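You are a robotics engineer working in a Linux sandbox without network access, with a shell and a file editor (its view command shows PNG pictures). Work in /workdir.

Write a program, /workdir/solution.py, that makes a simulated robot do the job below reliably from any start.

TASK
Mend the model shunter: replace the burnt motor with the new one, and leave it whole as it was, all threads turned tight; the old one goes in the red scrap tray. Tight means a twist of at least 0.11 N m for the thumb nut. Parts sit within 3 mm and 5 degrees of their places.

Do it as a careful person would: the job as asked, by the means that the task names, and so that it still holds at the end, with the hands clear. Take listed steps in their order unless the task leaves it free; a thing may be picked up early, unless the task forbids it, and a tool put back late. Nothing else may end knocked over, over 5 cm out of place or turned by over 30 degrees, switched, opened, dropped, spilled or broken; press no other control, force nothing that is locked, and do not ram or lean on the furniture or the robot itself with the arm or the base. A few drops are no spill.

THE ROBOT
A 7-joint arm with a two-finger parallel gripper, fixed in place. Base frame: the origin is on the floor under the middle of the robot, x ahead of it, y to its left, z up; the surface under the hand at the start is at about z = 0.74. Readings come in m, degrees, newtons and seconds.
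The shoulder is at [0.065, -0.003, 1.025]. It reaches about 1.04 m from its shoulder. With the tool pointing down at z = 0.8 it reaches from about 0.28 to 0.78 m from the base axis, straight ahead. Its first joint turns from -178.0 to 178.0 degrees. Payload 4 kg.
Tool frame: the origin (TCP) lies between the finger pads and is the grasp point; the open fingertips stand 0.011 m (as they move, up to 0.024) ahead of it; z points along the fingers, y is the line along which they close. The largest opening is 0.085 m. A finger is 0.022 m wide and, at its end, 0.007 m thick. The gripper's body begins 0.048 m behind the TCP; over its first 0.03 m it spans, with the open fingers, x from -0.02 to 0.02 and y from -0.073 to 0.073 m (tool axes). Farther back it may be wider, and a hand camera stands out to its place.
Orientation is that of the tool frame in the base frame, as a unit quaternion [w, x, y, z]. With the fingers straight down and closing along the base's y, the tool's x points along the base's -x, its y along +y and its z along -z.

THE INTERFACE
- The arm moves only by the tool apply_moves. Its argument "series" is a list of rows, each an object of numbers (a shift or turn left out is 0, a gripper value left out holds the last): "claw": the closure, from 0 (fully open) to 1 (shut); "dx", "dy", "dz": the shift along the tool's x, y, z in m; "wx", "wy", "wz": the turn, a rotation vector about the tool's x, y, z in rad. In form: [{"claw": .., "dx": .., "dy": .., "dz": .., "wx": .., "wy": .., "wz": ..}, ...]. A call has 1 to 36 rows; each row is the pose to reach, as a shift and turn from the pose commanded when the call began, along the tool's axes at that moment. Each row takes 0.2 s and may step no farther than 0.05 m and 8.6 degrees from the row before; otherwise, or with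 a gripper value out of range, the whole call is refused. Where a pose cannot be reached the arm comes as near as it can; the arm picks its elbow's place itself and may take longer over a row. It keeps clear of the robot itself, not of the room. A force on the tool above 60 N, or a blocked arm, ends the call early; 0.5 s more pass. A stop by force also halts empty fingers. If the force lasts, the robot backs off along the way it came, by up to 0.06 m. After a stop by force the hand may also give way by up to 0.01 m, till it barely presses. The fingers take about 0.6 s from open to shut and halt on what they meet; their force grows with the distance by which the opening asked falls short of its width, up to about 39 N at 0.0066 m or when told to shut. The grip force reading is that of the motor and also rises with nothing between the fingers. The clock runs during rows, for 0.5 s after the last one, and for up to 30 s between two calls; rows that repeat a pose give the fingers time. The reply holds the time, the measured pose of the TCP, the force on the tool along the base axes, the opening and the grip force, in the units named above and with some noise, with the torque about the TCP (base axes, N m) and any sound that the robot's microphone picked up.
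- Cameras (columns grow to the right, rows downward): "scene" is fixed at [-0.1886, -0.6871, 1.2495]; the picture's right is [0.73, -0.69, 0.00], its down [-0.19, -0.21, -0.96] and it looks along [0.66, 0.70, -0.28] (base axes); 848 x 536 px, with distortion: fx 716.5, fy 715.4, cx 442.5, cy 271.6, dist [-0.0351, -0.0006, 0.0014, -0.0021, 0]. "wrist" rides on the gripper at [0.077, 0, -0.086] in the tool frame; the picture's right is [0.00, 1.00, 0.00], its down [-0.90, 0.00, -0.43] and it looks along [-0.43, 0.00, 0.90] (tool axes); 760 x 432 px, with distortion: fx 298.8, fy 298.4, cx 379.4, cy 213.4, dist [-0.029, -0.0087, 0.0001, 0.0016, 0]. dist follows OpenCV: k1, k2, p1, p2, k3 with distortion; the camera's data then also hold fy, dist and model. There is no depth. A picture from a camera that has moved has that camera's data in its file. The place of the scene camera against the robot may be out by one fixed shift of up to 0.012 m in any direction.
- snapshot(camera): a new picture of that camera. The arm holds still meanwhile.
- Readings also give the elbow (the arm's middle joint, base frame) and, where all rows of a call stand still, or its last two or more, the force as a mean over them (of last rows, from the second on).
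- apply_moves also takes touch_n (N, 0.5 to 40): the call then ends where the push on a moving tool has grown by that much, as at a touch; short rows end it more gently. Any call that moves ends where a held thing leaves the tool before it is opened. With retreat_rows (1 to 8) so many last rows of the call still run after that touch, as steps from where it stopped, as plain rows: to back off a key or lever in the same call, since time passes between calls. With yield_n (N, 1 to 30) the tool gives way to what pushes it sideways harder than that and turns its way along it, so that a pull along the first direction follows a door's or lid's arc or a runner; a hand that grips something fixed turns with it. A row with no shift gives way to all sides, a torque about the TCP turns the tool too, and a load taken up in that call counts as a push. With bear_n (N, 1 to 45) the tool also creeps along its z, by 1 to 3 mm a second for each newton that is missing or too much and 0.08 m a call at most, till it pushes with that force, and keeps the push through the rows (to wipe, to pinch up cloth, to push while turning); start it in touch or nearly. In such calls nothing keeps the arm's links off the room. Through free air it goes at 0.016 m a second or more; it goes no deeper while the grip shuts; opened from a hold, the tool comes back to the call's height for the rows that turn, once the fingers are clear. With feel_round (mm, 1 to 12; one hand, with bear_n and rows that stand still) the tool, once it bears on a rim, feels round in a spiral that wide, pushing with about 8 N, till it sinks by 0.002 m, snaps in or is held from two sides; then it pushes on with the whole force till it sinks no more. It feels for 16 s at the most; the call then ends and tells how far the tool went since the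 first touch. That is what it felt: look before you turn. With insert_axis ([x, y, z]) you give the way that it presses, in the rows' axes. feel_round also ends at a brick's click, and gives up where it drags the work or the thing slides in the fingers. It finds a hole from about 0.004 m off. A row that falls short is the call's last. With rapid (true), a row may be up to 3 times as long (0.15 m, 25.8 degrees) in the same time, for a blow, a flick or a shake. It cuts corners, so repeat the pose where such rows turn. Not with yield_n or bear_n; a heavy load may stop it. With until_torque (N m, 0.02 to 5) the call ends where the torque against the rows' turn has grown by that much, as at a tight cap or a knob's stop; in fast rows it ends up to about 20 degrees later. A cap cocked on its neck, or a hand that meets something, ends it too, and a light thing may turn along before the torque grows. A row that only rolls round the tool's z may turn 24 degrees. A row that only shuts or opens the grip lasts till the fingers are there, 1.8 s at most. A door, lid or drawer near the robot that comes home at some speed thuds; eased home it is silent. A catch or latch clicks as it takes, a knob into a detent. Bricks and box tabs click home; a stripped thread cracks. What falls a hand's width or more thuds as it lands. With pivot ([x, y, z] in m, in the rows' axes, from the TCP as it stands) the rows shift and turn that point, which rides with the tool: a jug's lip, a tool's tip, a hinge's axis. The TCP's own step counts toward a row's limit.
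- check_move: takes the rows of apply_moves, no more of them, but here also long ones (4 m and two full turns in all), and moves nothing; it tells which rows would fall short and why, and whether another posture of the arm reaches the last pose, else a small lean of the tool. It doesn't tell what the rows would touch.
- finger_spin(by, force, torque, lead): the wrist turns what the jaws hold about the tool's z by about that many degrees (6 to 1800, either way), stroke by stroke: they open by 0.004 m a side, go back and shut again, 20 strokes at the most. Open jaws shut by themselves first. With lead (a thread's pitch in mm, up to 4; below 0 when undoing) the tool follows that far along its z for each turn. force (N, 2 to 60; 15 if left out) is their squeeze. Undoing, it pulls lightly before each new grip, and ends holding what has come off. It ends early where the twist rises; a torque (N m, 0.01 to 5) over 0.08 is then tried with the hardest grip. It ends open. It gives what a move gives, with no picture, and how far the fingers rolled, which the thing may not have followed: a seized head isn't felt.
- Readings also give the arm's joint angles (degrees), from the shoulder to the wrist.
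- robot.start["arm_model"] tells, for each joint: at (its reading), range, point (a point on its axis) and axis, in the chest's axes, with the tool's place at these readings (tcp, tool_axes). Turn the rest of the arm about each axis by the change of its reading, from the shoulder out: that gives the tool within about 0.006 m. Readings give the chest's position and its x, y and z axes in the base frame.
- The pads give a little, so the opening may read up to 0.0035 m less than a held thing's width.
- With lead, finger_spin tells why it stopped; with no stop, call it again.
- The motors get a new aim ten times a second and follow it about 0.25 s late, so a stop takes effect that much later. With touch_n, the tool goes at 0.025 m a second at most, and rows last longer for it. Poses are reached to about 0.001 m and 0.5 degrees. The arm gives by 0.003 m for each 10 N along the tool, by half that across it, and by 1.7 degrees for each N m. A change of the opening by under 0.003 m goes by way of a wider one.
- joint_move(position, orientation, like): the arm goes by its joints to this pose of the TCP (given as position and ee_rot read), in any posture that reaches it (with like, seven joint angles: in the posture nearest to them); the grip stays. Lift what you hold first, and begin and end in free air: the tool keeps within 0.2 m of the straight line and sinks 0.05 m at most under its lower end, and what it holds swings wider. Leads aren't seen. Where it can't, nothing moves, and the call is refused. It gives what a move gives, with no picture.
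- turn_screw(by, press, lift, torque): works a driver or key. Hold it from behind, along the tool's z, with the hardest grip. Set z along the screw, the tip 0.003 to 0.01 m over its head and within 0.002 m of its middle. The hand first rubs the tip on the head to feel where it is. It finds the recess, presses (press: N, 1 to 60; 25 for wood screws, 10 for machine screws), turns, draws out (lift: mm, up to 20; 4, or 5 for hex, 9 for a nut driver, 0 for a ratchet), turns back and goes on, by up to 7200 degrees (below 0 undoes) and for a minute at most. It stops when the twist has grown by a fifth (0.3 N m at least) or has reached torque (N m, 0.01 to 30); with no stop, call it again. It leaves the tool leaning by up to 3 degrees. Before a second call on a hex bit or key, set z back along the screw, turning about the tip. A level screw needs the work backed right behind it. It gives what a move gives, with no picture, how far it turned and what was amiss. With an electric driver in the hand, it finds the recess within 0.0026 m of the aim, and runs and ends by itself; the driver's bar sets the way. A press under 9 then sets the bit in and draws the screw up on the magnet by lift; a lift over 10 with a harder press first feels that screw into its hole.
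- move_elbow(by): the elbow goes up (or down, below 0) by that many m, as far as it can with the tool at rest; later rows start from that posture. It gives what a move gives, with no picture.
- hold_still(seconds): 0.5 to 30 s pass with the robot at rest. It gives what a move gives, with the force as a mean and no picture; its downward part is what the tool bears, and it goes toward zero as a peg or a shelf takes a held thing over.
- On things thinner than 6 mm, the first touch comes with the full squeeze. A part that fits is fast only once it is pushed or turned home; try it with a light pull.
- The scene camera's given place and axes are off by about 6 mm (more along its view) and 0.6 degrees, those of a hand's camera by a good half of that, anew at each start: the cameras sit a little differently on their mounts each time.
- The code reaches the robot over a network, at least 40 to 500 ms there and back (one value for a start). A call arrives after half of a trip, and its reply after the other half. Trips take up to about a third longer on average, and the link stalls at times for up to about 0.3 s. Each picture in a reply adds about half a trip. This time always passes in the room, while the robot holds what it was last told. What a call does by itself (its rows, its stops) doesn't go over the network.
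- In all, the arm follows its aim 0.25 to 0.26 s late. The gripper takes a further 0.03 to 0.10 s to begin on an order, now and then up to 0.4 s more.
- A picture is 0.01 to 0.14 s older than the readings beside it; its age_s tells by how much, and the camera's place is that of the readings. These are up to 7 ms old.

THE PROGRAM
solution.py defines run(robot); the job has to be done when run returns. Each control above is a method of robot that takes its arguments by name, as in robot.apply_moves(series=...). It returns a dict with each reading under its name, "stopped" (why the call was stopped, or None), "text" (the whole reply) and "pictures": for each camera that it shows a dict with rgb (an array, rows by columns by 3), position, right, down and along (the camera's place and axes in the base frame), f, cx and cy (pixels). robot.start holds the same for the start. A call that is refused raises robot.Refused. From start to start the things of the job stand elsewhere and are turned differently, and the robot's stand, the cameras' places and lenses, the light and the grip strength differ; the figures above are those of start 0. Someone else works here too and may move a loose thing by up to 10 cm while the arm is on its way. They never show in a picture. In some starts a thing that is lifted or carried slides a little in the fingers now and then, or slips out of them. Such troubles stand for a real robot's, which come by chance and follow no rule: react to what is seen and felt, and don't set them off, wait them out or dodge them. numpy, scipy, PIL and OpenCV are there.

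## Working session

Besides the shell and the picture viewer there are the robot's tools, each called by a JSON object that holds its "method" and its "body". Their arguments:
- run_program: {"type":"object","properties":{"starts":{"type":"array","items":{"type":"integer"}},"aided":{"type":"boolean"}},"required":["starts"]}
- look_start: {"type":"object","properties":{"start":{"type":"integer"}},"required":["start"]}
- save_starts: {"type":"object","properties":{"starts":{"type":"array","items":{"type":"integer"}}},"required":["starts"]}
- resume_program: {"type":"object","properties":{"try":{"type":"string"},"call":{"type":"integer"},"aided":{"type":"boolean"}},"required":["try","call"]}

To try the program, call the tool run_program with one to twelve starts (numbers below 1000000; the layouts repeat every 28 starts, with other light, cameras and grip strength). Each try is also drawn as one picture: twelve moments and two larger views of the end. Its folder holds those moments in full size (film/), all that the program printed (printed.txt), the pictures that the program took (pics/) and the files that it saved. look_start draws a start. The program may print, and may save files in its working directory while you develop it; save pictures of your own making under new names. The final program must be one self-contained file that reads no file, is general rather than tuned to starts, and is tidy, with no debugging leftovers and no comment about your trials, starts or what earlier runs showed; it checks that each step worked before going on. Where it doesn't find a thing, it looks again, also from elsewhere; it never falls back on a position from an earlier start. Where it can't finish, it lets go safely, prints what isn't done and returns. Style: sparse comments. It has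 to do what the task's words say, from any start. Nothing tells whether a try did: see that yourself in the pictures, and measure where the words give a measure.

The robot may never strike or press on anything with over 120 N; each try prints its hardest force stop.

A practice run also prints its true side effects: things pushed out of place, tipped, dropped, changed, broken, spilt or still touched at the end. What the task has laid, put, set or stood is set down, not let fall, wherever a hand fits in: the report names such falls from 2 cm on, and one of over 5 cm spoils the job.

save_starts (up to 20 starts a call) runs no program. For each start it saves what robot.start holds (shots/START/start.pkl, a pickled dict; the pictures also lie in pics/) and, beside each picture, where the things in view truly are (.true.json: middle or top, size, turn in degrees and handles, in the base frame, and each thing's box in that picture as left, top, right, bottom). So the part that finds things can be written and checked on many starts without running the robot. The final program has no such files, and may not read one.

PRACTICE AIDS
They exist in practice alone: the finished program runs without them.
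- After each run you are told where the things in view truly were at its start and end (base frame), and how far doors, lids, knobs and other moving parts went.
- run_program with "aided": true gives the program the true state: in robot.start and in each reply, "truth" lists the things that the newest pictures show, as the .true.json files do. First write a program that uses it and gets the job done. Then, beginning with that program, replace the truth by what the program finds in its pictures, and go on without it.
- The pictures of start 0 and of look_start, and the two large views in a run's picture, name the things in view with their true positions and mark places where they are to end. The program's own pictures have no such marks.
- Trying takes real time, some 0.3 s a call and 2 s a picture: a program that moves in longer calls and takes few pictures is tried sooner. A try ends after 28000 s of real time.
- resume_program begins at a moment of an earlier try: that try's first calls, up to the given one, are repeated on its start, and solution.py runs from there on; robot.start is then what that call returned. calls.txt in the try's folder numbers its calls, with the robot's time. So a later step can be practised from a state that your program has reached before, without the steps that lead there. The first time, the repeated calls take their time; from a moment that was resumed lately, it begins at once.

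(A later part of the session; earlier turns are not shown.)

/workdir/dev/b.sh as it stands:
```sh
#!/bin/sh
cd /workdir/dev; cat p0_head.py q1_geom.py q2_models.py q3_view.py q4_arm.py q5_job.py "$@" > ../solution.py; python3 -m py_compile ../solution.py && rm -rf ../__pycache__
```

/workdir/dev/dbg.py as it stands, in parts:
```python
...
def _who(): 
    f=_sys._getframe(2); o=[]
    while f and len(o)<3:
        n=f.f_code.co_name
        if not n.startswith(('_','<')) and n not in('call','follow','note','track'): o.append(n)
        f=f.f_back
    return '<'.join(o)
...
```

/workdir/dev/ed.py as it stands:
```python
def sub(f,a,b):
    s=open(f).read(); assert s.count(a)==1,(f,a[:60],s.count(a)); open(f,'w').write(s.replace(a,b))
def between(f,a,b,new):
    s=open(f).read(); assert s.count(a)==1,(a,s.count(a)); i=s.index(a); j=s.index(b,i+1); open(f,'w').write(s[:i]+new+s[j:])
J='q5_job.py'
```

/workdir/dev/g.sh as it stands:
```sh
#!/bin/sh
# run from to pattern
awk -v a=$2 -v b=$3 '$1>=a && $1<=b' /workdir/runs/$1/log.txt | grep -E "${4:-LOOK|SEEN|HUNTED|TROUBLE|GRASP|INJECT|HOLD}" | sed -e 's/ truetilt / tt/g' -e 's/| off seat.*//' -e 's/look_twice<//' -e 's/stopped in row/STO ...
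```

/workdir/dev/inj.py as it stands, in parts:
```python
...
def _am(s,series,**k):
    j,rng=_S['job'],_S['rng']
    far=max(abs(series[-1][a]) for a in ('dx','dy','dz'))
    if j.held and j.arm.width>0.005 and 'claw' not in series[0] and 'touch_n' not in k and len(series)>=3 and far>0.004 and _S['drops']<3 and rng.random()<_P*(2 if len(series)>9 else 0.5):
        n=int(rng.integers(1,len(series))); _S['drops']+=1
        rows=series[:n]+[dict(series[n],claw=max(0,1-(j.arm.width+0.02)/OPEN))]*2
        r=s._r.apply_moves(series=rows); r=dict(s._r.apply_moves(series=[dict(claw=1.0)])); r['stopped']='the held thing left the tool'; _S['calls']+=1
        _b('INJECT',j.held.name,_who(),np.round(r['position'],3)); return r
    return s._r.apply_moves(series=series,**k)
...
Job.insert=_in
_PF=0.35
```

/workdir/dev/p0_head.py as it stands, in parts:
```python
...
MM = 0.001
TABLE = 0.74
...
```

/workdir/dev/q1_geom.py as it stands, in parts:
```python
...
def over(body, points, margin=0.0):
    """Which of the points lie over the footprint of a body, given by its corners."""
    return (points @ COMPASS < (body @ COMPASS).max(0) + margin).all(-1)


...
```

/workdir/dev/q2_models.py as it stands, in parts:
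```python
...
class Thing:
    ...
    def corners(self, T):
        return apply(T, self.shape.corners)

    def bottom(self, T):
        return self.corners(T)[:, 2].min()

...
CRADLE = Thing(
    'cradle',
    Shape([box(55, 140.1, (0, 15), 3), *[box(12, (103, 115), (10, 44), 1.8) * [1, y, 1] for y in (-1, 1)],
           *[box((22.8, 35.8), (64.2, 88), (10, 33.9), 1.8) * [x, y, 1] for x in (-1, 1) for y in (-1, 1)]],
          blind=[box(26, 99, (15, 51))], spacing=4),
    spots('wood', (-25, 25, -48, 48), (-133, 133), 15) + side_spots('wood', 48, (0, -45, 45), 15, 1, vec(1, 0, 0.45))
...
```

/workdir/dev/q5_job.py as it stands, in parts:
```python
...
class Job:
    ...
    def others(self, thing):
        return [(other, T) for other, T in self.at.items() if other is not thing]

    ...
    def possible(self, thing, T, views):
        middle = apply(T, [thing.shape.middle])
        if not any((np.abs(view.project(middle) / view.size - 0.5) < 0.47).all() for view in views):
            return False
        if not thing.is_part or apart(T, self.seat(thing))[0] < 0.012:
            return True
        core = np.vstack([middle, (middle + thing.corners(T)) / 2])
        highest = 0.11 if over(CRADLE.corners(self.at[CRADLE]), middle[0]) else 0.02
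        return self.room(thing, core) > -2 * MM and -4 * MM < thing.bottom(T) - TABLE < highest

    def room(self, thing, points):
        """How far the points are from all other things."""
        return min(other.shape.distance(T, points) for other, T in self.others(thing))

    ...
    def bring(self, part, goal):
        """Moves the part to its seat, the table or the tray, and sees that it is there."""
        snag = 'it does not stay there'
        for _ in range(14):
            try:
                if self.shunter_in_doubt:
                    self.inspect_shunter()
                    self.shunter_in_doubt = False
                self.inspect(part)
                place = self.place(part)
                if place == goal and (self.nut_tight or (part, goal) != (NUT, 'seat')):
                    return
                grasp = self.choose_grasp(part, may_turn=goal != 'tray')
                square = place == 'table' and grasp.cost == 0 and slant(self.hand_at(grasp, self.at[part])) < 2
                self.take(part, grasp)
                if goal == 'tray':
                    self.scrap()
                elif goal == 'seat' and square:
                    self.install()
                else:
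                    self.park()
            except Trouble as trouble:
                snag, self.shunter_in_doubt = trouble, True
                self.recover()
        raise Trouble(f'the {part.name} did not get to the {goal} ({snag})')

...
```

{"method": "run_program", "body": {"starts": [43,44,45,46,47,48,49,50,51,52,54,55], "aided": true}}

```text
start 43: the program ran to its end; ended at 2528 s after 1032 calls; force stops 0; side effects: none; picture: runs/024_start43/film.png
truly, at the start (base frame, m): new motor middle [0.75, -0.359, 0.75], turned -149.0 degrees; long bonnet middle [0.655, 0.001, 0.824], turned -90.0 degrees; shunter cab middle [0.655, 0.091, 0.829], turned -90.0 degrees; red scrap tray top [0.695, 0.309, 0.744], turned -56.0 degrees; spares board middle [0.673, -0.217, 0.743], turned -114.0 degrees; shunter chassis middle [0.655, 0.03, 0.798], turned -90.0 degrees; service cradle middle [0.655, 0.03, 0.762], turned -90.0 degrees
truly, at the end (base frame, m): long bonnet middle [0.655, 0.001, 0.824], turned -90.0 degrees; shunter cab middle [0.655, 0.09, 0.829], turned -90.0 degrees; burnt motor middle [0.688, 0.306, 0.754], turned -154.0 degrees; red scrap tray top [0.695, 0.309, 0.744], turned -56.0 degrees; shunter chassis middle [0.655, 0.03, 0.798], turned -90.0 degrees; service cradle middle [0.655, 0.03, 0.762], turned -90.0 degrees; spares board middle [0.673, -0.217, 0.743], turned -114.0 degrees; shunter leaflet middle [0.896, -0.002, 0.873], turned -93.0 degrees
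The shunter is mended.
215 INJECT bonnet glide<travel<park [0.45 0.1  0.83]
222 TROUBLE in park the arm was stopped: the held thing left the tool
813 INJECT ballast weight glide<travel<install [0.66 0.03 0.88]
820 TROUBLE in install the arm was stopped: the held thing left the tool
890 HUNTED ballast weight [651.6, 23.9, 830.0] h-0.8 t24.1 ERR [0.6, 2.9, 13.0] -2.8 truetilt 23
1143 INJECT flip
1143 TROUBLE in install flip
1490 INJECT thumb nut glide<travel<install [ 0.6  -0.13  0.85]
1501 TROUBLE in install the arm was stopped: the held thing left the tool
1804 TROUBLE in insert the thumb nut finds no thread this way up
2303 TIGHTEN True -0.02 [-0.06, 0.0, -0.15]
time 2527.6 real 3204 looks 174

start 44: the program ran to its end; ended at 1340 s after 663 calls; force stops 0; side effects: none; picture: runs/024_start44/film.png
truly, at the start (base frame, m): new motor middle [0.669, -0.157, 0.75], turned 33.0 degrees; long bonnet middle [0.705, 0.001, 0.824], turned -90.0 degrees; shunter cab middle [0.705, 0.091, 0.829], turned -90.0 degrees; shunter chassis middle [0.705, 0.03, 0.798], turned -90.0 degrees; service cradle middle [0.705, 0.03, 0.762], turned -90.0 degrees
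truly, at the end (base frame, m): long bonnet middle [0.706, 0.0, 0.824], turned -90.0 degrees; shunter cab middle [0.706, 0.09, 0.829], turned -90.0 degrees; burnt motor middle [0.731, 0.349, 0.754], turned -153.0 degrees; shunter chassis middle [0.706, 0.03, 0.798], turned -90.0 degrees; service cradle middle [0.705, 0.03, 0.762], turned -90.0 degrees
The shunter is mended.
1029 TIGHTEN True -0.07 [-0.03, -0.01, -0.11]
1086 INJECT bonnet glide<travel<install [0.64 0.03 0.89]
1093 TROUBLE in install the arm was stopped: the held thing left the tool
time 1339.7 real 1577 looks 108

start 45: the program ran to its end; ended at 1738 s after 775 calls; force stops 0; side effects: none; picture: runs/024_start45/film.png
truly, at the start (base frame, m): new motor middle [0.71, -0.115, 0.75], turned 40.0 degrees; long bonnet middle [0.705, 0.051, 0.824], turned -90.0 degrees; shunter cab middle [0.705, 0.141, 0.829], turned -90.0 degrees; red scrap tray top [0.72, 0.366, 0.744], turned -95.0 degrees; shunter chassis middle [0.705, 0.08, 0.798], turned -90.0 degrees; service cradle middle [0.705, 0.08, 0.762], turned -90.0 degrees
truly, at the end (base frame, m): long bonnet middle [0.706, 0.051, 0.824], turned -90.0 degrees; shunter cab middle [0.706, 0.14, 0.829], turned -90.0 degrees; burnt motor middle [0.718, 0.368, 0.754], turned -151.0 degrees; red scrap tray top [0.721, 0.37, 0.744], turned -96.0 degrees; shunter chassis middle [0.705, 0.08, 0.798], turned -90.0 degrees; service cradle middle [0.705, 0.08, 0.762], turned -90.0 degrees
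The shunter is mended.
424 INJECT ballast weight glide<travel<park [ 0.56 -0.08  0.79]
432 TROUBLE in park the arm was stopped: the held thing left the tool
542 INJECT burnt motor glide<travel<scrap [0.67 0.27 0.88]
549 TROUBLE in scrap the arm was stopped: the held thing left the tool
907 INJECT flip
907 TROUBLE in install flip
907 INJECT thumb nut glide<travel<park [0.63 0.05 0.88]
912 TROUBLE in park the arm was stopped: the held thing left the tool
1496 TIGHTEN True -0.08 [0.01, 0.05, -0.14]
time 1738.1 real 1941 looks 127

start 46: the program ran to its end; ended at 1706 s after 723 calls; force stops 0; side effects: none; picture: runs/024_start46/film.png
truly, at the start (base frame, m): new motor middle [0.635, -0.24, 0.75], turned 138.0 degrees; long bonnet middle [0.705, 0.051, 0.824], turned -90.0 degrees; shunter cab middle [0.705, 0.141, 0.829], turned -90.0 degrees; red scrap tray top [0.703, 0.381, 0.744], turned -119.0 degrees
truly, at the end (base frame, m): long bonnet middle [0.705, 0.051, 0.824], turned -90.0 degrees; shunter cab middle [0.706, 0.141, 0.829], turned -90.0 degrees; burnt motor middle [0.696, 0.377, 0.754], turned -150.0 degrees; red scrap tray top [0.703, 0.381, 0.744], turned -119.0 degrees; shunter chassis middle [0.706, 0.08, 0.798], turned -90.0 degrees; service cradle middle [0.706, 0.08, 0.762], turned -90.0 degrees; spares board middle [0.748, -0.235, 0.743], turned -111.0 degrees
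The shunter is mended.
453 INJECT ballast weight glide<travel<park [ 0.57 -0.07  0.79]
459 TROUBLE in park the arm was stopped: the held thing left the tool
538 INJECT circuit board glide<travel<park [0.68 0.03 0.88]
543 TROUBLE in park the arm was stopped: the held thing left the tool
862 INJECT ballast weight glide<travel<install [ 0.63 -0.01  0.88]
873 TROUBLE in install the arm was stopped: the held thing left the tool
1007 TROUBLE in reach_for the ballast weight has moved
1468 TIGHTEN True -0.05 [0.0, -0.05, -0.12]
time 1706.0 real 2278 looks 129

start 47: the program ran to its end; ended at 2187 s after 866 calls; force stops 0; side effects: none; picture: runs/024_start47/film.png
truly, at the start (base frame, m): new motor middle [0.705, -0.312, 0.753], turned 123.0 degrees; long bonnet middle [0.705, 0.001, 0.824], turned -90.0 degrees; shunter cab middle [0.705, 0.091, 0.829], turned -90.0 degrees; red scrap tray top [0.755, 0.346, 0.744], turned -98.0 degrees
truly, at the end (base frame, m): long bonnet middle [0.705, 0.001, 0.824], turned -90.0 degrees; shunter cab middle [0.706, 0.091, 0.829], turned -90.0 degrees; burnt motor middle [0.749, 0.344, 0.754], turned -154.0 degrees; shunter chassis middle [0.705, 0.03, 0.798], turned -90.0 degrees; service cradle middle [0.705, 0.03, 0.762], turned -90.0 degrees
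The shunter is mended.
814 INJECT circuit board glide<travel<install [0.7  0.01 0.88]
822 TROUBLE in install the arm was stopped: the held thing left the tool
1079 TROUBLE in draw_out the ballast weight slipped out
1208 TROUBLE in draw_out the ballast weight slipped out
1330 TROUBLE in draw_out the ballast weight slipped out
1654 INJECT thumb nut glide<travel<install [ 0.59 -0.02  0.81]
1661 TROUBLE in install the arm was stopped: the held thing left the tool
1943 TIGHTEN True -0.04 [-0.05, 0.1, -0.06]
time 2187.1 real 2380 looks 143

start 48: the program ran to its end; ended at 1916 s after 786 calls; force stops 0; side effects: none; picture: runs/024_start48/film.png
truly, at the start (base frame, m): new motor middle [0.746, -0.008, 0.75], turned 66.0 degrees; long bonnet middle [0.655, 0.101, 0.824], turned -90.0 degrees; shunter cab middle [0.655, 0.191, 0.829], turned -90.0 degrees; red scrap tray top [0.696, 0.408, 0.744], turned -92.0 degrees
truly, at the end (base frame, m): long bonnet middle [0.655, 0.1, 0.824], turned -90.0 degrees; shunter cab middle [0.655, 0.19, 0.829], turned -90.0 degrees; burnt motor middle [0.715, 0.392, 0.754], turned -146.0 degrees; red scrap tray top [0.696, 0.408, 0.744], turned -92.0 degrees; shunter chassis middle [0.655, 0.129, 0.798], turned -90.0 degrees; service cradle middle [0.655, 0.13, 0.762], turned -90.0 degrees; spares board middle [0.678, -0.173, 0.743], turned -72.0 degrees
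The shunter is mended.
561 INJECT burnt motor glide<travel<scrap [0.68 0.4  0.81]
566 TROUBLE in scrap the arm was stopped: the held thing left the tool
725 INJECT circuit board glide<travel<install [0.64 0.08 0.88]
731 TROUBLE in install the arm was stopped: the held thing left the tool
980 INJECT circuit board glide<travel<park [ 0.52 -0.07  0.79]
994 TROUBLE in park the arm was stopped: the held thing left the tool
1679 TIGHTEN True -0.06 [0.0, 0.01, -0.09]
time 1915.8 real 2134 looks 129

start 49: the program ran to its end; ended at 2764 s after 1042 calls; force stops 0; side effects: none; picture: runs/024_start49/film.png
truly, at the start (base frame, m): new motor middle [0.759, -0.134, 0.757], turned 56.0 degrees; long bonnet middle [0.705, 0.051, 0.824], turned -90.0 degrees; shunter cab middle [0.705, 0.141, 0.829], turned -90.0 degrees; red scrap tray top [0.747, 0.393, 0.744], turned -83.0 degrees
truly, at the end (base frame, m): long bonnet middle [0.705, 0.051, 0.824], turned -90.0 degrees; shunter cab middle [0.705, 0.141, 0.829], turned -90.0 degrees; burnt motor middle [0.74, 0.388, 0.754], turned -150.0 degrees; red scrap tray top [0.747, 0.393, 0.744], turned -83.0 degrees; shunter chassis middle [0.705, 0.08, 0.798], turned -90.0 degrees; service cradle middle [0.705, 0.08, 0.762], turned -90.0 degrees; spares board middle [0.751, -0.185, 0.743], turned -94.0 degrees
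The shunter is mended.
239 INJECT bonnet glide<travel<park [0.54 0.13 0.83]
246 TROUBLE in park the arm was stopped: the held thing left the tool
776 INJECT new motor glide<travel<install [0.66 0.06 0.88]
784 TROUBLE in install the arm was stopped: the held thing left the tool
835 TROUBLE in reach_for the new motor has moved
931 INJECT new motor glide<travel<park [0.46 0.12 0.83]
946 TROUBLE in park the arm was stopped: the held thing left the tool
1554 INJECT flip
1554 TROUBLE in install flip
1887 TROUBLE in insert the thumb nut finds no thread this way up
2523 TIGHTEN True -0.03 [0.03, -0.02, -0.09]
time 2763.9 real 2766 looks 171

start 50: the program ran to its end; ended at 2080 s after 860 calls; force stops 0; side effects: none; picture: runs/024_start50/film.png
truly, at the start (base frame, m): new motor middle [0.754, -0.177, 0.756], turned -71.0 degrees; long bonnet middle [0.705, 0.051, 0.824], turned -90.0 degrees; shunter cab middle [0.705, 0.141, 0.829], turned -90.0 degrees; red scrap tray top [0.711, 0.386, 0.744], turned -80.0 degrees
truly, at the end (base frame, m): long bonnet middle [0.706, 0.05, 0.824], turned -90.0 degrees; shunter cab middle [0.705, 0.14, 0.829], turned -90.0 degrees; burnt motor middle [0.707, 0.382, 0.754], turned -149.0 degrees; red scrap tray top [0.711, 0.386, 0.744], turned -80.0 degrees; shunter chassis middle [0.705, 0.079, 0.798], turned -90.0 degrees; service cradle middle [0.705, 0.08, 0.762], turned -90.0 degrees
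The shunter is mended.
575 TROUBLE in draw_out the burnt motor slipped out
887 INJECT thumb nut glide<travel<install [0.63 0.05 0.88]
897 TROUBLE in install the arm was stopped: the held thing left the tool
1146 TROUBLE in park the arm was stopped: stopped in row 16: the held thing left the tool; the commanded pose is now the measured one
1385 INJECT thumb nut glide<travel<install [0.6  0.03 0.83]
1394 TROUBLE in install the arm was stopped: the held thing left the tool
1696 TIGHTEN True -0.02 [-0.03, 0.03, -0.1]
1778 INJECT bonnet glide<travel<install [0.6  0.1  0.83]
1787 TROUBLE in install the arm was stopped: the held thing left the tool
time 2080.4 real 2277 looks 145

start 51: the program ran to its end; ended at 3204 s after 1026 calls; force stops 0; side effects: none; picture: runs/024_start51/film.png
truly, at the start (base frame, m): new motor middle [0.695, -0.193, 0.756], turned -19.0 degrees; long bonnet middle [0.705, 0.101, 0.824], turned -90.0 degrees; shunter cab middle [0.705, 0.191, 0.829], turned -90.0 degrees; red scrap tray top [0.76, 0.424, 0.744], turned -112.0 degrees
truly, at the end (base frame, m): long bonnet middle [0.706, 0.101, 0.824], turned -90.0 degrees; shunter cab middle [0.705, 0.19, 0.829], turned -90.0 degrees; burnt motor middle [0.753, 0.419, 0.754], turned -149.0 degrees; red scrap tray top [0.76, 0.424, 0.744], turned -112.0 degrees; shunter chassis middle [0.705, 0.13, 0.798], turned -90.0 degrees; service cradle middle [0.705, 0.13, 0.762], turned -90.0 degrees; spares board middle [0.754, -0.16, 0.743], turned -87.0 degrees
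The shunter is mended.
185 INJECT cab glide<travel<park [0.59 0.3  0.87]
192 TROUBLE in park the arm was stopped: the held thing left the tool
339 INJECT cab glide<go<take [0.66 0.14 0.93]
343 TROUBLE in take the arm was stopped: the held thing left the tool
1249 INJECT new motor glide<travel<park [ 0.57 -0.02  0.81]
1263 TROUBLE in park the arm was stopped: the held thing left the tool
1876 INJECT flip
1876 TROUBLE in install flip
2364 TROUBLE in insert the thumb nut finds no thread this way up
2942 TIGHTEN True -0.03 [-0.02, 0.01, -0.1]
time 3203.5 real 3169 looks 174

start 52: the program ran to its end; ended at 1169 s after 619 calls; force stops 0; side effects: none; picture: runs/024_start52/film.png
truly, at the start (base frame, m): new motor middle [0.67, -0.1, 0.756], turned 143.0 degrees; long bonnet middle [0.655, 0.101, 0.824], turned -90.0 degrees; shunter cab middle [0.655, 0.191, 0.829], turned -90.0 degrees; red scrap tray top [0.666, 0.455, 0.744], turned -124.0 degrees; shunter chassis middle [0.655, 0.13, 0.798], turned -90.0 degrees; service cradle middle [0.655, 0.13, 0.762], turned -90.0 degrees
truly, at the end (base frame, m): long bonnet middle [0.655, 0.102, 0.824], turned -90.0 degrees; shunter cab middle [0.655, 0.191, 0.829], turned -90.0 degrees; burnt motor middle [0.661, 0.451, 0.754], turned -143.0 degrees; red scrap tray top [0.666, 0.455, 0.744], turned -124.0 degrees; shunter chassis middle [0.655, 0.131, 0.798], turned -90.0 degrees; service cradle middle [0.655, 0.13, 0.762], turned -90.0 degrees; spares board middle [0.644, -0.138, 0.743], turned -82.0 degrees
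The shunter is mended.
637 TROUBLE in reach_for the ballast weight has moved
902 TIGHTEN True -0.06 [0.0, 0.02, -0.11]
time 1168.7 real 1419 looks 105

start 54: the program did not end by itself; ended at 974 s after 536 calls; force stops 0; side effects: shunter nut on the floor; picture: runs/024_start54/film.png
truly, at the start (base frame, m): new motor middle [0.761, -0.28, 0.756], turned -32.0 degrees; long bonnet middle [0.705, -0.049, 0.824], turned -90.0 degrees; shunter cab middle [0.705, 0.041, 0.829], turned -90.0 degrees; red scrap tray top [0.708, 0.308, 0.744], turned -73.0 degrees
truly, at the end (base frame, m): new motor middle [0.705, -0.048, 0.802], turned -90.0 degrees; circuit board middle [0.705, -0.045, 0.818], turned -90.0 degrees; ballast weight middle [0.706, -0.02, 0.823], turned -90.0 degrees; long bonnet middle [0.5, 0.06, 0.772], turned -90.0 degrees; shunter cab middle [0.53, 0.226, 0.777], turned -89.0 degrees; burnt motor middle [0.699, 0.303, 0.754], turned -155.0 degrees; red scrap tray top [0.708, 0.308, 0.744], turned -73.0 degrees; shunter chassis middle [0.705, -0.02, 0.798], turned -90.0 degrees; service cradle middle [0.705, -0.02, 0.762], turned -90.0 degrees

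start 55: the program ran to its end; ended at 2722 s after 1038 calls; force stops 0; side effects: none; picture: runs/024_start55/film.png
truly, at the start (base frame, m): new motor middle [0.665, -0.233, 0.75], turned -36.0 degrees; long bonnet middle [0.705, -0.049, 0.824], turned -90.0 degrees; shunter cab middle [0.705, 0.041, 0.829], turned -90.0 degrees; red scrap tray top [0.791, 0.298, 0.744], turned -82.0 degrees; scrap tray middle [0.791, 0.298, 0.752], turned -82.0 degrees; shunter chassis middle [0.705, -0.02, 0.798], turned -90.0 degrees
truly, at the end (base frame, m): long bonnet middle [0.705, -0.049, 0.824], turned -90.0 degrees; shunter cab middle [0.706, 0.04, 0.829], turned -90.0 degrees; burnt motor middle [0.784, 0.297, 0.754], turned -158.0 degrees; red scrap tray top [0.791, 0.298, 0.744], turned -82.0 degrees; shunter chassis middle [0.706, -0.02, 0.798], turned -90.0 degrees; service cradle middle [0.705, -0.02, 0.762], turned -90.0 degrees
The shunter is mended.
408 INJECT ballast weight glide<travel<park [ 0.6  -0.12  0.83]
414 TROUBLE in park the arm was stopped: the held thing left the tool
1002 TROUBLE in reach_for the ballast weight has moved
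1315 INJECT thumb nut glide<travel<install [ 0.59 -0.06  0.81]
1324 TROUBLE in install the arm was stopped: the held thing left the tool
1429 INJECT flip
1429 TROUBLE in install flip
1541 INJECT thumb nut glide<travel<park [ 0.55 -0.14  0.8 ]
1552 TROUBLE in park the arm was stopped: the held thing left the tool
1922 TROUBLE in insert the thumb nut finds no thread this way up
2498 TIGHTEN True -0.02 [-0.02, -0.02, 0.0]
time 2721.5 real 2873 looks 171
```

```bash
cd /workdir/dev; grep "\*\*" ../runs/024_start54/log.txt | cut -c1-150; tail -12 ../runs/024_start54/log.txt | cut -c1-170; for r in 024_start43 024_start49 024_start51 024_start55 024_start45; do echo $r; grep "SEEN.*thumb nut" ../runs/$r/log.txt | sed -e 's/| chassis.*//' -e 's/ERR.*truetilt/tt/' -e 's/thumb nut//' | awk '{print $1,$4,$5,$6,$7,$9,$NF}' | tr '\n' ';'; echo; done
```

```text
 839.5 #465 ** INJECT thumb nut glide<travel<install [ 0.7  -0.    0.88]
 845.2 #466 ** heard thud
 845.2 #466 ** TROUBLE in install the arm was stopped: the held thing left the tool
 846.2 #467 ** heard thud
 925.3 #513 ** HUNTED thumb nut [506.0, 262.9, 769.7] h-36.1 t90.0
 973.7 #537 ** HUNTED thumb nut [506.0, 261.9, 771.9] h-164.1 t90.0
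 959.8 #531    match belief<refine<search [102, 103] thumb nut [543.0, 249.4, 741.9] h-36.1 t2.7 [0.5  0.59]
 959.8 #531    match belief<refine<search [102, 103] thumb nut [543.3, 249.1, 740.0] h-36.1 t0.0 [0.49 0.63]
 959.8 #531    match belief<refine<search [102, 103] thumb nut [515.8, 248.3, 741.9] h-36.1 t4.0 [0.54 0.61]
 959.8 #531    match belief<refine<search [102, 103] thumb nut [515.9, 248.5, 740.0] h-36.1 t0.0 [0.49 0.61]
 968.7 #532 glide<go<travel [590.4, 16.5, 1020.0] h90.2 t0.2 F [0.15, -0.02, 0.03] T [0.03, 0.01, 0.0] w85.3 g0.1 j3=-6 j7=86 
 970.0 #533 rest<look<look_twice [590.4, 16.6, 1020.1] h90.2 t0.2 F [0.18, 0.14, -0.02] T [0.01, 0.01, -0.03] w85.3 g0.0 j3=-6 j7=86 
 970.0 #534 LOOK 104 look_twice<hunt<inspect
 972.5 #535 glide<go<travel [510.3, -36.2, 1020.2] h89.6 t0.3 F [-0.24, -0.33, 0.2] T [0.01, 0.01, 0.02] w85.3 g0.0 j3=-6 j7=92 
 973.7 #536 rest<look<look_twice [510.4, -36.1, 1020.2] h89.6 t0.3 F [-0.1, 0.05, -0.04] T [0.0, 0.0, 0.0] w85.3 g0.0 j3=-6 j7=92 
 973.7 #537 LOOK 105 look_twice<hunt<inspect
 973.7 #537 ** HUNTED thumb nut [506.0, 261.9, 771.9] h-164.1 t90.0
 973.7 #537 >> choose_grasp thumb nut
024_start43
262.5 seat [654.9, 46.1, 828.0] t0.0 0;420.6 table [520.3, -30.9, 740.0] t0.0 0;1101.3 table [519.9, -30.8, 740.0] t0.0 0;1209.2 astray [520.7, -29.7, 752.0] t180.0 0;1354.7 astray [556.2, -274.0, 752.8] t90.0 90;1454.9 table [553.6, -277.9, 740.0] t0.0 180;1581.6 astray [594.6, -129.1, 740.0] t0.0 180;1664.2 table [520.3, -29.7, 740.0] t0.0 180;1748.4 table [520.1, -31.0, 740.0] t0.0 180;1871.6 astray [519.1, -30.2, 752.0] t180.0 180;1983.7 astray [554.0, -277.8, 752.8] t90.0 90;2073.6 table [553.4, -278.0, 740.0] t0.0 0;2328.7 seat [654.7, 45.6, 828.0] t0.0 0;
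024_start49
308.5 seat [705.3, 96.3, 828.0] t0.0 0;484.9 table [570.6, 0.6, 740.0] t0.0 0;1503.1 table [570.5, 0.6, 740.0] t0.0 0;1623.8 astray [570.8, 0.9, 752.0] t180.0 0;1734.1 astray [607.7, -135.0, 752.8] t90.0 90;1822.5 table [604.3, -143.9, 740.0] t0.0 180;1963.2 astray [570.3, -0.1, 752.0] t180.0 t180.0;2069.2 astray [605.2, -143.7, 752.8] t90.0 90;2154.2 table [604.6, -143.6, 740.0] t0.0 0;2246.7 table [569.6, -0.8, 740.0] t0.0 0;2549.9 seat [705.8, 96.2, 828.0] t0.0 0;
024_start51
634.2 seat [705.0, 146.0, 828.0] t0.0 0;819.9 table [570.4, 49.1, 740.0] t0.0 0;1828.5 table [570.3, 49.1, 740.0] t0.0 0;1956.6 astray [571.1, 50.8, 752.0] t180.0 0;2124.0 astray [616.9, -94.4, 752.8] t90.0 90;2205.6 table [614.6, -102.6, 740.0] t0.0 180;2298.6 table [570.0, 49.8, 740.0] t0.0 t0.0;2439.8 astray [569.1, 50.7, 752.0] t180.0 180;2568.0 astray [615.1, -102.9, 752.8] t90.0 90;2674.7 table [615.1, -103.1, 740.0] t0.0 0;2972.0 seat [705.4, 145.2, 828.0] t0.0 0;
024_start55
215.3 seat [704.9, -4.0, 828.0] t0.0 0;381.0 table [570.8, -70.3, 740.0] t0.0 0;1278.5 table [570.6, -70.1, 740.0] t0.0 0;1378.7 table [580.8, -63.2, 740.0] t0.0 0;1499.5 astray [568.6, -71.4, 752.5] t175.3 0;1633.8 astray [549.0, -165.0, 752.2] t175.2 0;1754.4 astray [574.8, -224.0, 752.8] t90.0 90;1861.1 table [583.1, -225.6, 740.0] t0.0 180;1992.2 astray [569.8, -69.3, 752.0] t180.0 180;2102.6 astray [578.7, -217.5, 752.8] t90.0 90;2174.8 table [584.4, -226.9, 740.0] t0.0 0;2262.5 table [570.0, -69.4, 740.0] t0.0 0;2525.8 seat [705.5, -4.6, 828.0] t0.0 0;
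024_start45
230.0 seat [704.9, 96.0, 828.0] t0.0 0;398.2 table [570.6, 9.6, 740.0] t0.0 0;876.6 table [570.7, 9.6, 740.0] t0.0 0;960.8 astray [592.1, 54.8, 752.0] t180.0 180;1081.5 astray [603.2, -144.5, 752.8] t90.0 90;1213.5 table [604.2, -145.2, 740.0] t0.0 0;1523.3 seat [705.4, 95.7, 828.0] t0.0 0;
```

```bash
cd /workdir/dev; ./g.sh 024_start47 820 1480 "SEEN|TROUBLE|GRASP.*cost [^0]|close_on|draw_out<|feel<reach_for.*STOP|HOLD" 175 | sed -e 's/ T \[.*\] w/ w/' -e 's/<take//' -e 's/<bring//' -e 's/| chassis.*//' | uniq -f2 | cut -c1-140 | head -40
```

```text
 822.4 #431 ** TROUBLE in install the arm was stopped: the held thing left the tool
 863.7 #453 SEEN astray circuit board [705.5, 2.1, 825.0] h-0.9 t15.5 ERR [0.5, 0.9, 14.0] -0.9 tt16 
 890.6 #463 grip<close_on [706.2, -1.3, 841.1] h89.3 t15.5 F [-0.65, 0.16, 0.73] w30.2 g38.0 j3=7 j7=106 
 894.9 #464 feel<draw_out [707.4, -1.2, 874.1] h89.2 t15.5 F [-0.2, -0.2, 0.0] w30.2 g37.3 j3=7 j7=104 
 896.2 #465 rest<draw_out [707.4, -1.1, 874.2] h89.2 t15.5 F [0.0, -0.05, 0.18] w30.2 g37.6 j3=7 j7=104 
 898.5 #468 HOLD True [-0.41  0.4  16.31] [-0.9  -0.21  0.93] circuit board [707.9, 2.9, 865.6] h-2.1 t15.3 ERR [0.9, 1.7, 13.6] -1.1 tt16
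 921.3 #481 SEEN table circuit board [549.3, -118.2, 751.7] h-1.1 t0.0 ERR [0.3, 0.6, 0.7] -1.1 tt0 
 944.3 #488 grip<close_on [549.0, -117.7, 767.4] h88.9 t0.4 F [-0.01, 0.07, 0.37] w30.0 g37.8 j3=12 j7=114 
 950.2 #489 feel<draw_out [548.8, -117.8, 807.7] h88.9 t0.4 F [-0.3, 0.1, 0.4] w30.0 g37.7 j3=13 j7=113 
 952.6 #490 rest<draw_out [548.7, -117.8, 807.4] h88.9 t0.4 F [-0.11, 0.12, -0.27] w30.0 g37.5 j3=13 j7=113 
 956.7 #493 HOLD True [-0.27  0.4  15.96] [-0.   -0.41  0.  ] circuit board [549.1, -118.0, 791.4] h-1.1 t0.1 ERR [0.1, 0.8, 0.4] -0.1 tt0
 974.5 #496 HOLD True [-1.22  0.19 16.77] [-0.   -0.41  0.  ] circuit board [704.1, 4.4, 859.8] h-0.2 t0.4 ERR [0.1, 0.2, -0.2] -0.2 tt0
1010.0 #509 SEEN seat circuit board [705.7, 4.6, 812.0] h-1.0 t0.0 ERR [-0.3, -0.6, -0.0] -0.0 tt0 
1034.6 #515 SEEN table ballast weight [548.8, -119.2, 740.0] h-1.6 t0.0 ERR [-0.2, -0.2, 0.0] -0.6 tt0 
1070.1 #522 grip<close_on [549.5, -118.8, 766.0] h88.5 t0.5 F [0.19, -0.07, 0.14] w28.1 g38.0 j3=12 j7=114 
1076.2 #523 feel<draw_out [549.8, -120.1, 806.8] h88.4 t0.5 F [-0.2, 0.5, 0.7] w27.8 g0.1 j3=12 j7=113 
1078.6 #524 rest<draw_out [549.8, -120.0, 806.5] h88.4 t0.5 F [0.16, -0.15, -0.04] w0.0 g30.1 j3=12 j7=113 
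1078.6 #524 ** TROUBLE in draw_out the ballast weight slipped out
1142.9 #544 SEEN table ballast weight [547.8, -122.6, 740.0] h-1.8 t0.0 ERR [-0.2, -0.6, 0.0] -0.8 tt0 
1199.6 #554 grip<close_on [547.8, -123.0, 765.9] h-91.8 t0.2 F [-0.47, -0.26, 0.24] w28.0 g37.3 j3=0 j7=-77 
1205.3 #555 feel<draw_out [548.6, -123.4, 806.1] h-91.8 t0.1 F [-0.2, -0.3, 0.3] w0.0 g30.6 j3=1 j7=-77 
1207.6 #556 rest<draw_out [548.4, -123.4, 805.7] h-91.8 t0.0 F [-0.02, 0.1, -0.1] w0.0 g30.6 j3=1 j7=-77 
1207.6 #556 ** TROUBLE in draw_out the ballast weight slipped out
1276.9 #579 SEEN table ballast weight [552.7, -125.5, 740.0] h2.5 t0.0 ERR [-0.3, -0.5, 0.0] -0.5 tt0 
1322.9 #588 grip<close_on [553.2, -107.9, 766.1] h93.2 t0.2 F [-0.23, 0.19, -0.3] w28.0 g37.5 j3=-3 j7=103 
1328.1 #589 feel<draw_out [553.6, -107.7, 799.1] h93.1 t0.0 F [0.1, 0.6, 0.1] w0.0 g19.3 j3=-2 j7=104 STOP 19: the held thing left the tool;
1330.3 #590 rest<draw_out [553.6, -107.7, 799.3] h93.1 t0.0 F [0.21, 0.06, -0.12] w0.0 g19.3 j3=-2 j7=104 
1330.3 #590 ** TROUBLE in draw_out the ballast weight slipped out
1411.2 #612 SEEN table ballast weight [552.3, -111.3, 740.0] h32.5 t0.0 ERR [-0.7, -0.3, 0.0] -0.5 tt0 
1464.7 #620 grip<close_on [562.3, -124.8, 766.3] h122.4 t0.2 F [-0.39, -0.07, -0.06] w27.9 g38.5 j3=-9 j7=128 
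1470.3 #621 feel<draw_out [562.4, -125.3, 806.8] h122.4 t0.2 F [-0.9, -0.2, -0.4] w27.9 g37.7 j3=-10 j7=129 
1472.7 #622 rest<draw_out [562.3, -125.3, 806.5] h122.4 t0.2 F [-0.08, -0.43, -1.17] w27.9 g38.1 j3=-10 j7=129 
1476.7 #625 HOLD True [16.76  0.37 26.83] [ 0.  -0.2  0. ] ballast weight [553.5, -110.9, 779.7] h32.4 t0.1 ERR [0.5, 0.1, -0.3] -0.6 tt0
```

```bash
cd /workdir/dev; cat > e.py <<'E'
exec(open('ed.py').read())
sub(J,"""        highest = 0.11 if over(CRADLE.corners(self.at[CRADLE]), middle[0]) else 0.02
        return self.room(thing, core) > -2 * MM and -4 * MM < thing.bottom(T) - TABLE < highest
""","""        below = [other.corners(P)[:, 2].max() for other, P in self.others(thing) if over(other.corners(P), middle[0])]
        return self.room(thing, core) > -2 * MM and TABLE - 4 * MM < thing.bottom(T) < max(below, default=TABLE) + 0.011
""")
sub(J,"for _ in range(14):","for _ in range(18):")
sub('inj.py',"'touch_n' not in k and","('touch_n' not in k or 'draw_out' in _who()) and")
sub('inj.py',"_PF=0.35","_PF=0.0")
sub('inj.py',"_S['drops']<3","_S['drops']<4")
E
python3 e.py; ./b.sh dbg.py inj.py; cat ../runs/02[1-4]*/log.txt | grep -o "^ *[0-9.]* #[0-9]* [a-z_<]* .*heard.*" | sed -e 's/^ *[0-9.]* #[0-9]* //' -e 's/ \[.*heard/ heard/' | sort | uniq -c | sort -rn | head; awk '/>> insert/{getline; getline; print}' ../runs/022_start2[0-4]/log.txt | head -0
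```

```text
     39 feel<insert<install heard: snap
     28 feel<draw_out<take heard: pop
     16 grip<close_on<take heard: pop
      1 press<insert<install heard: snap
      1 grip<recover<bring heard: thud
      1 glide<travel<scrap heard: thud
      1 glide<travel<install heard: thud
```

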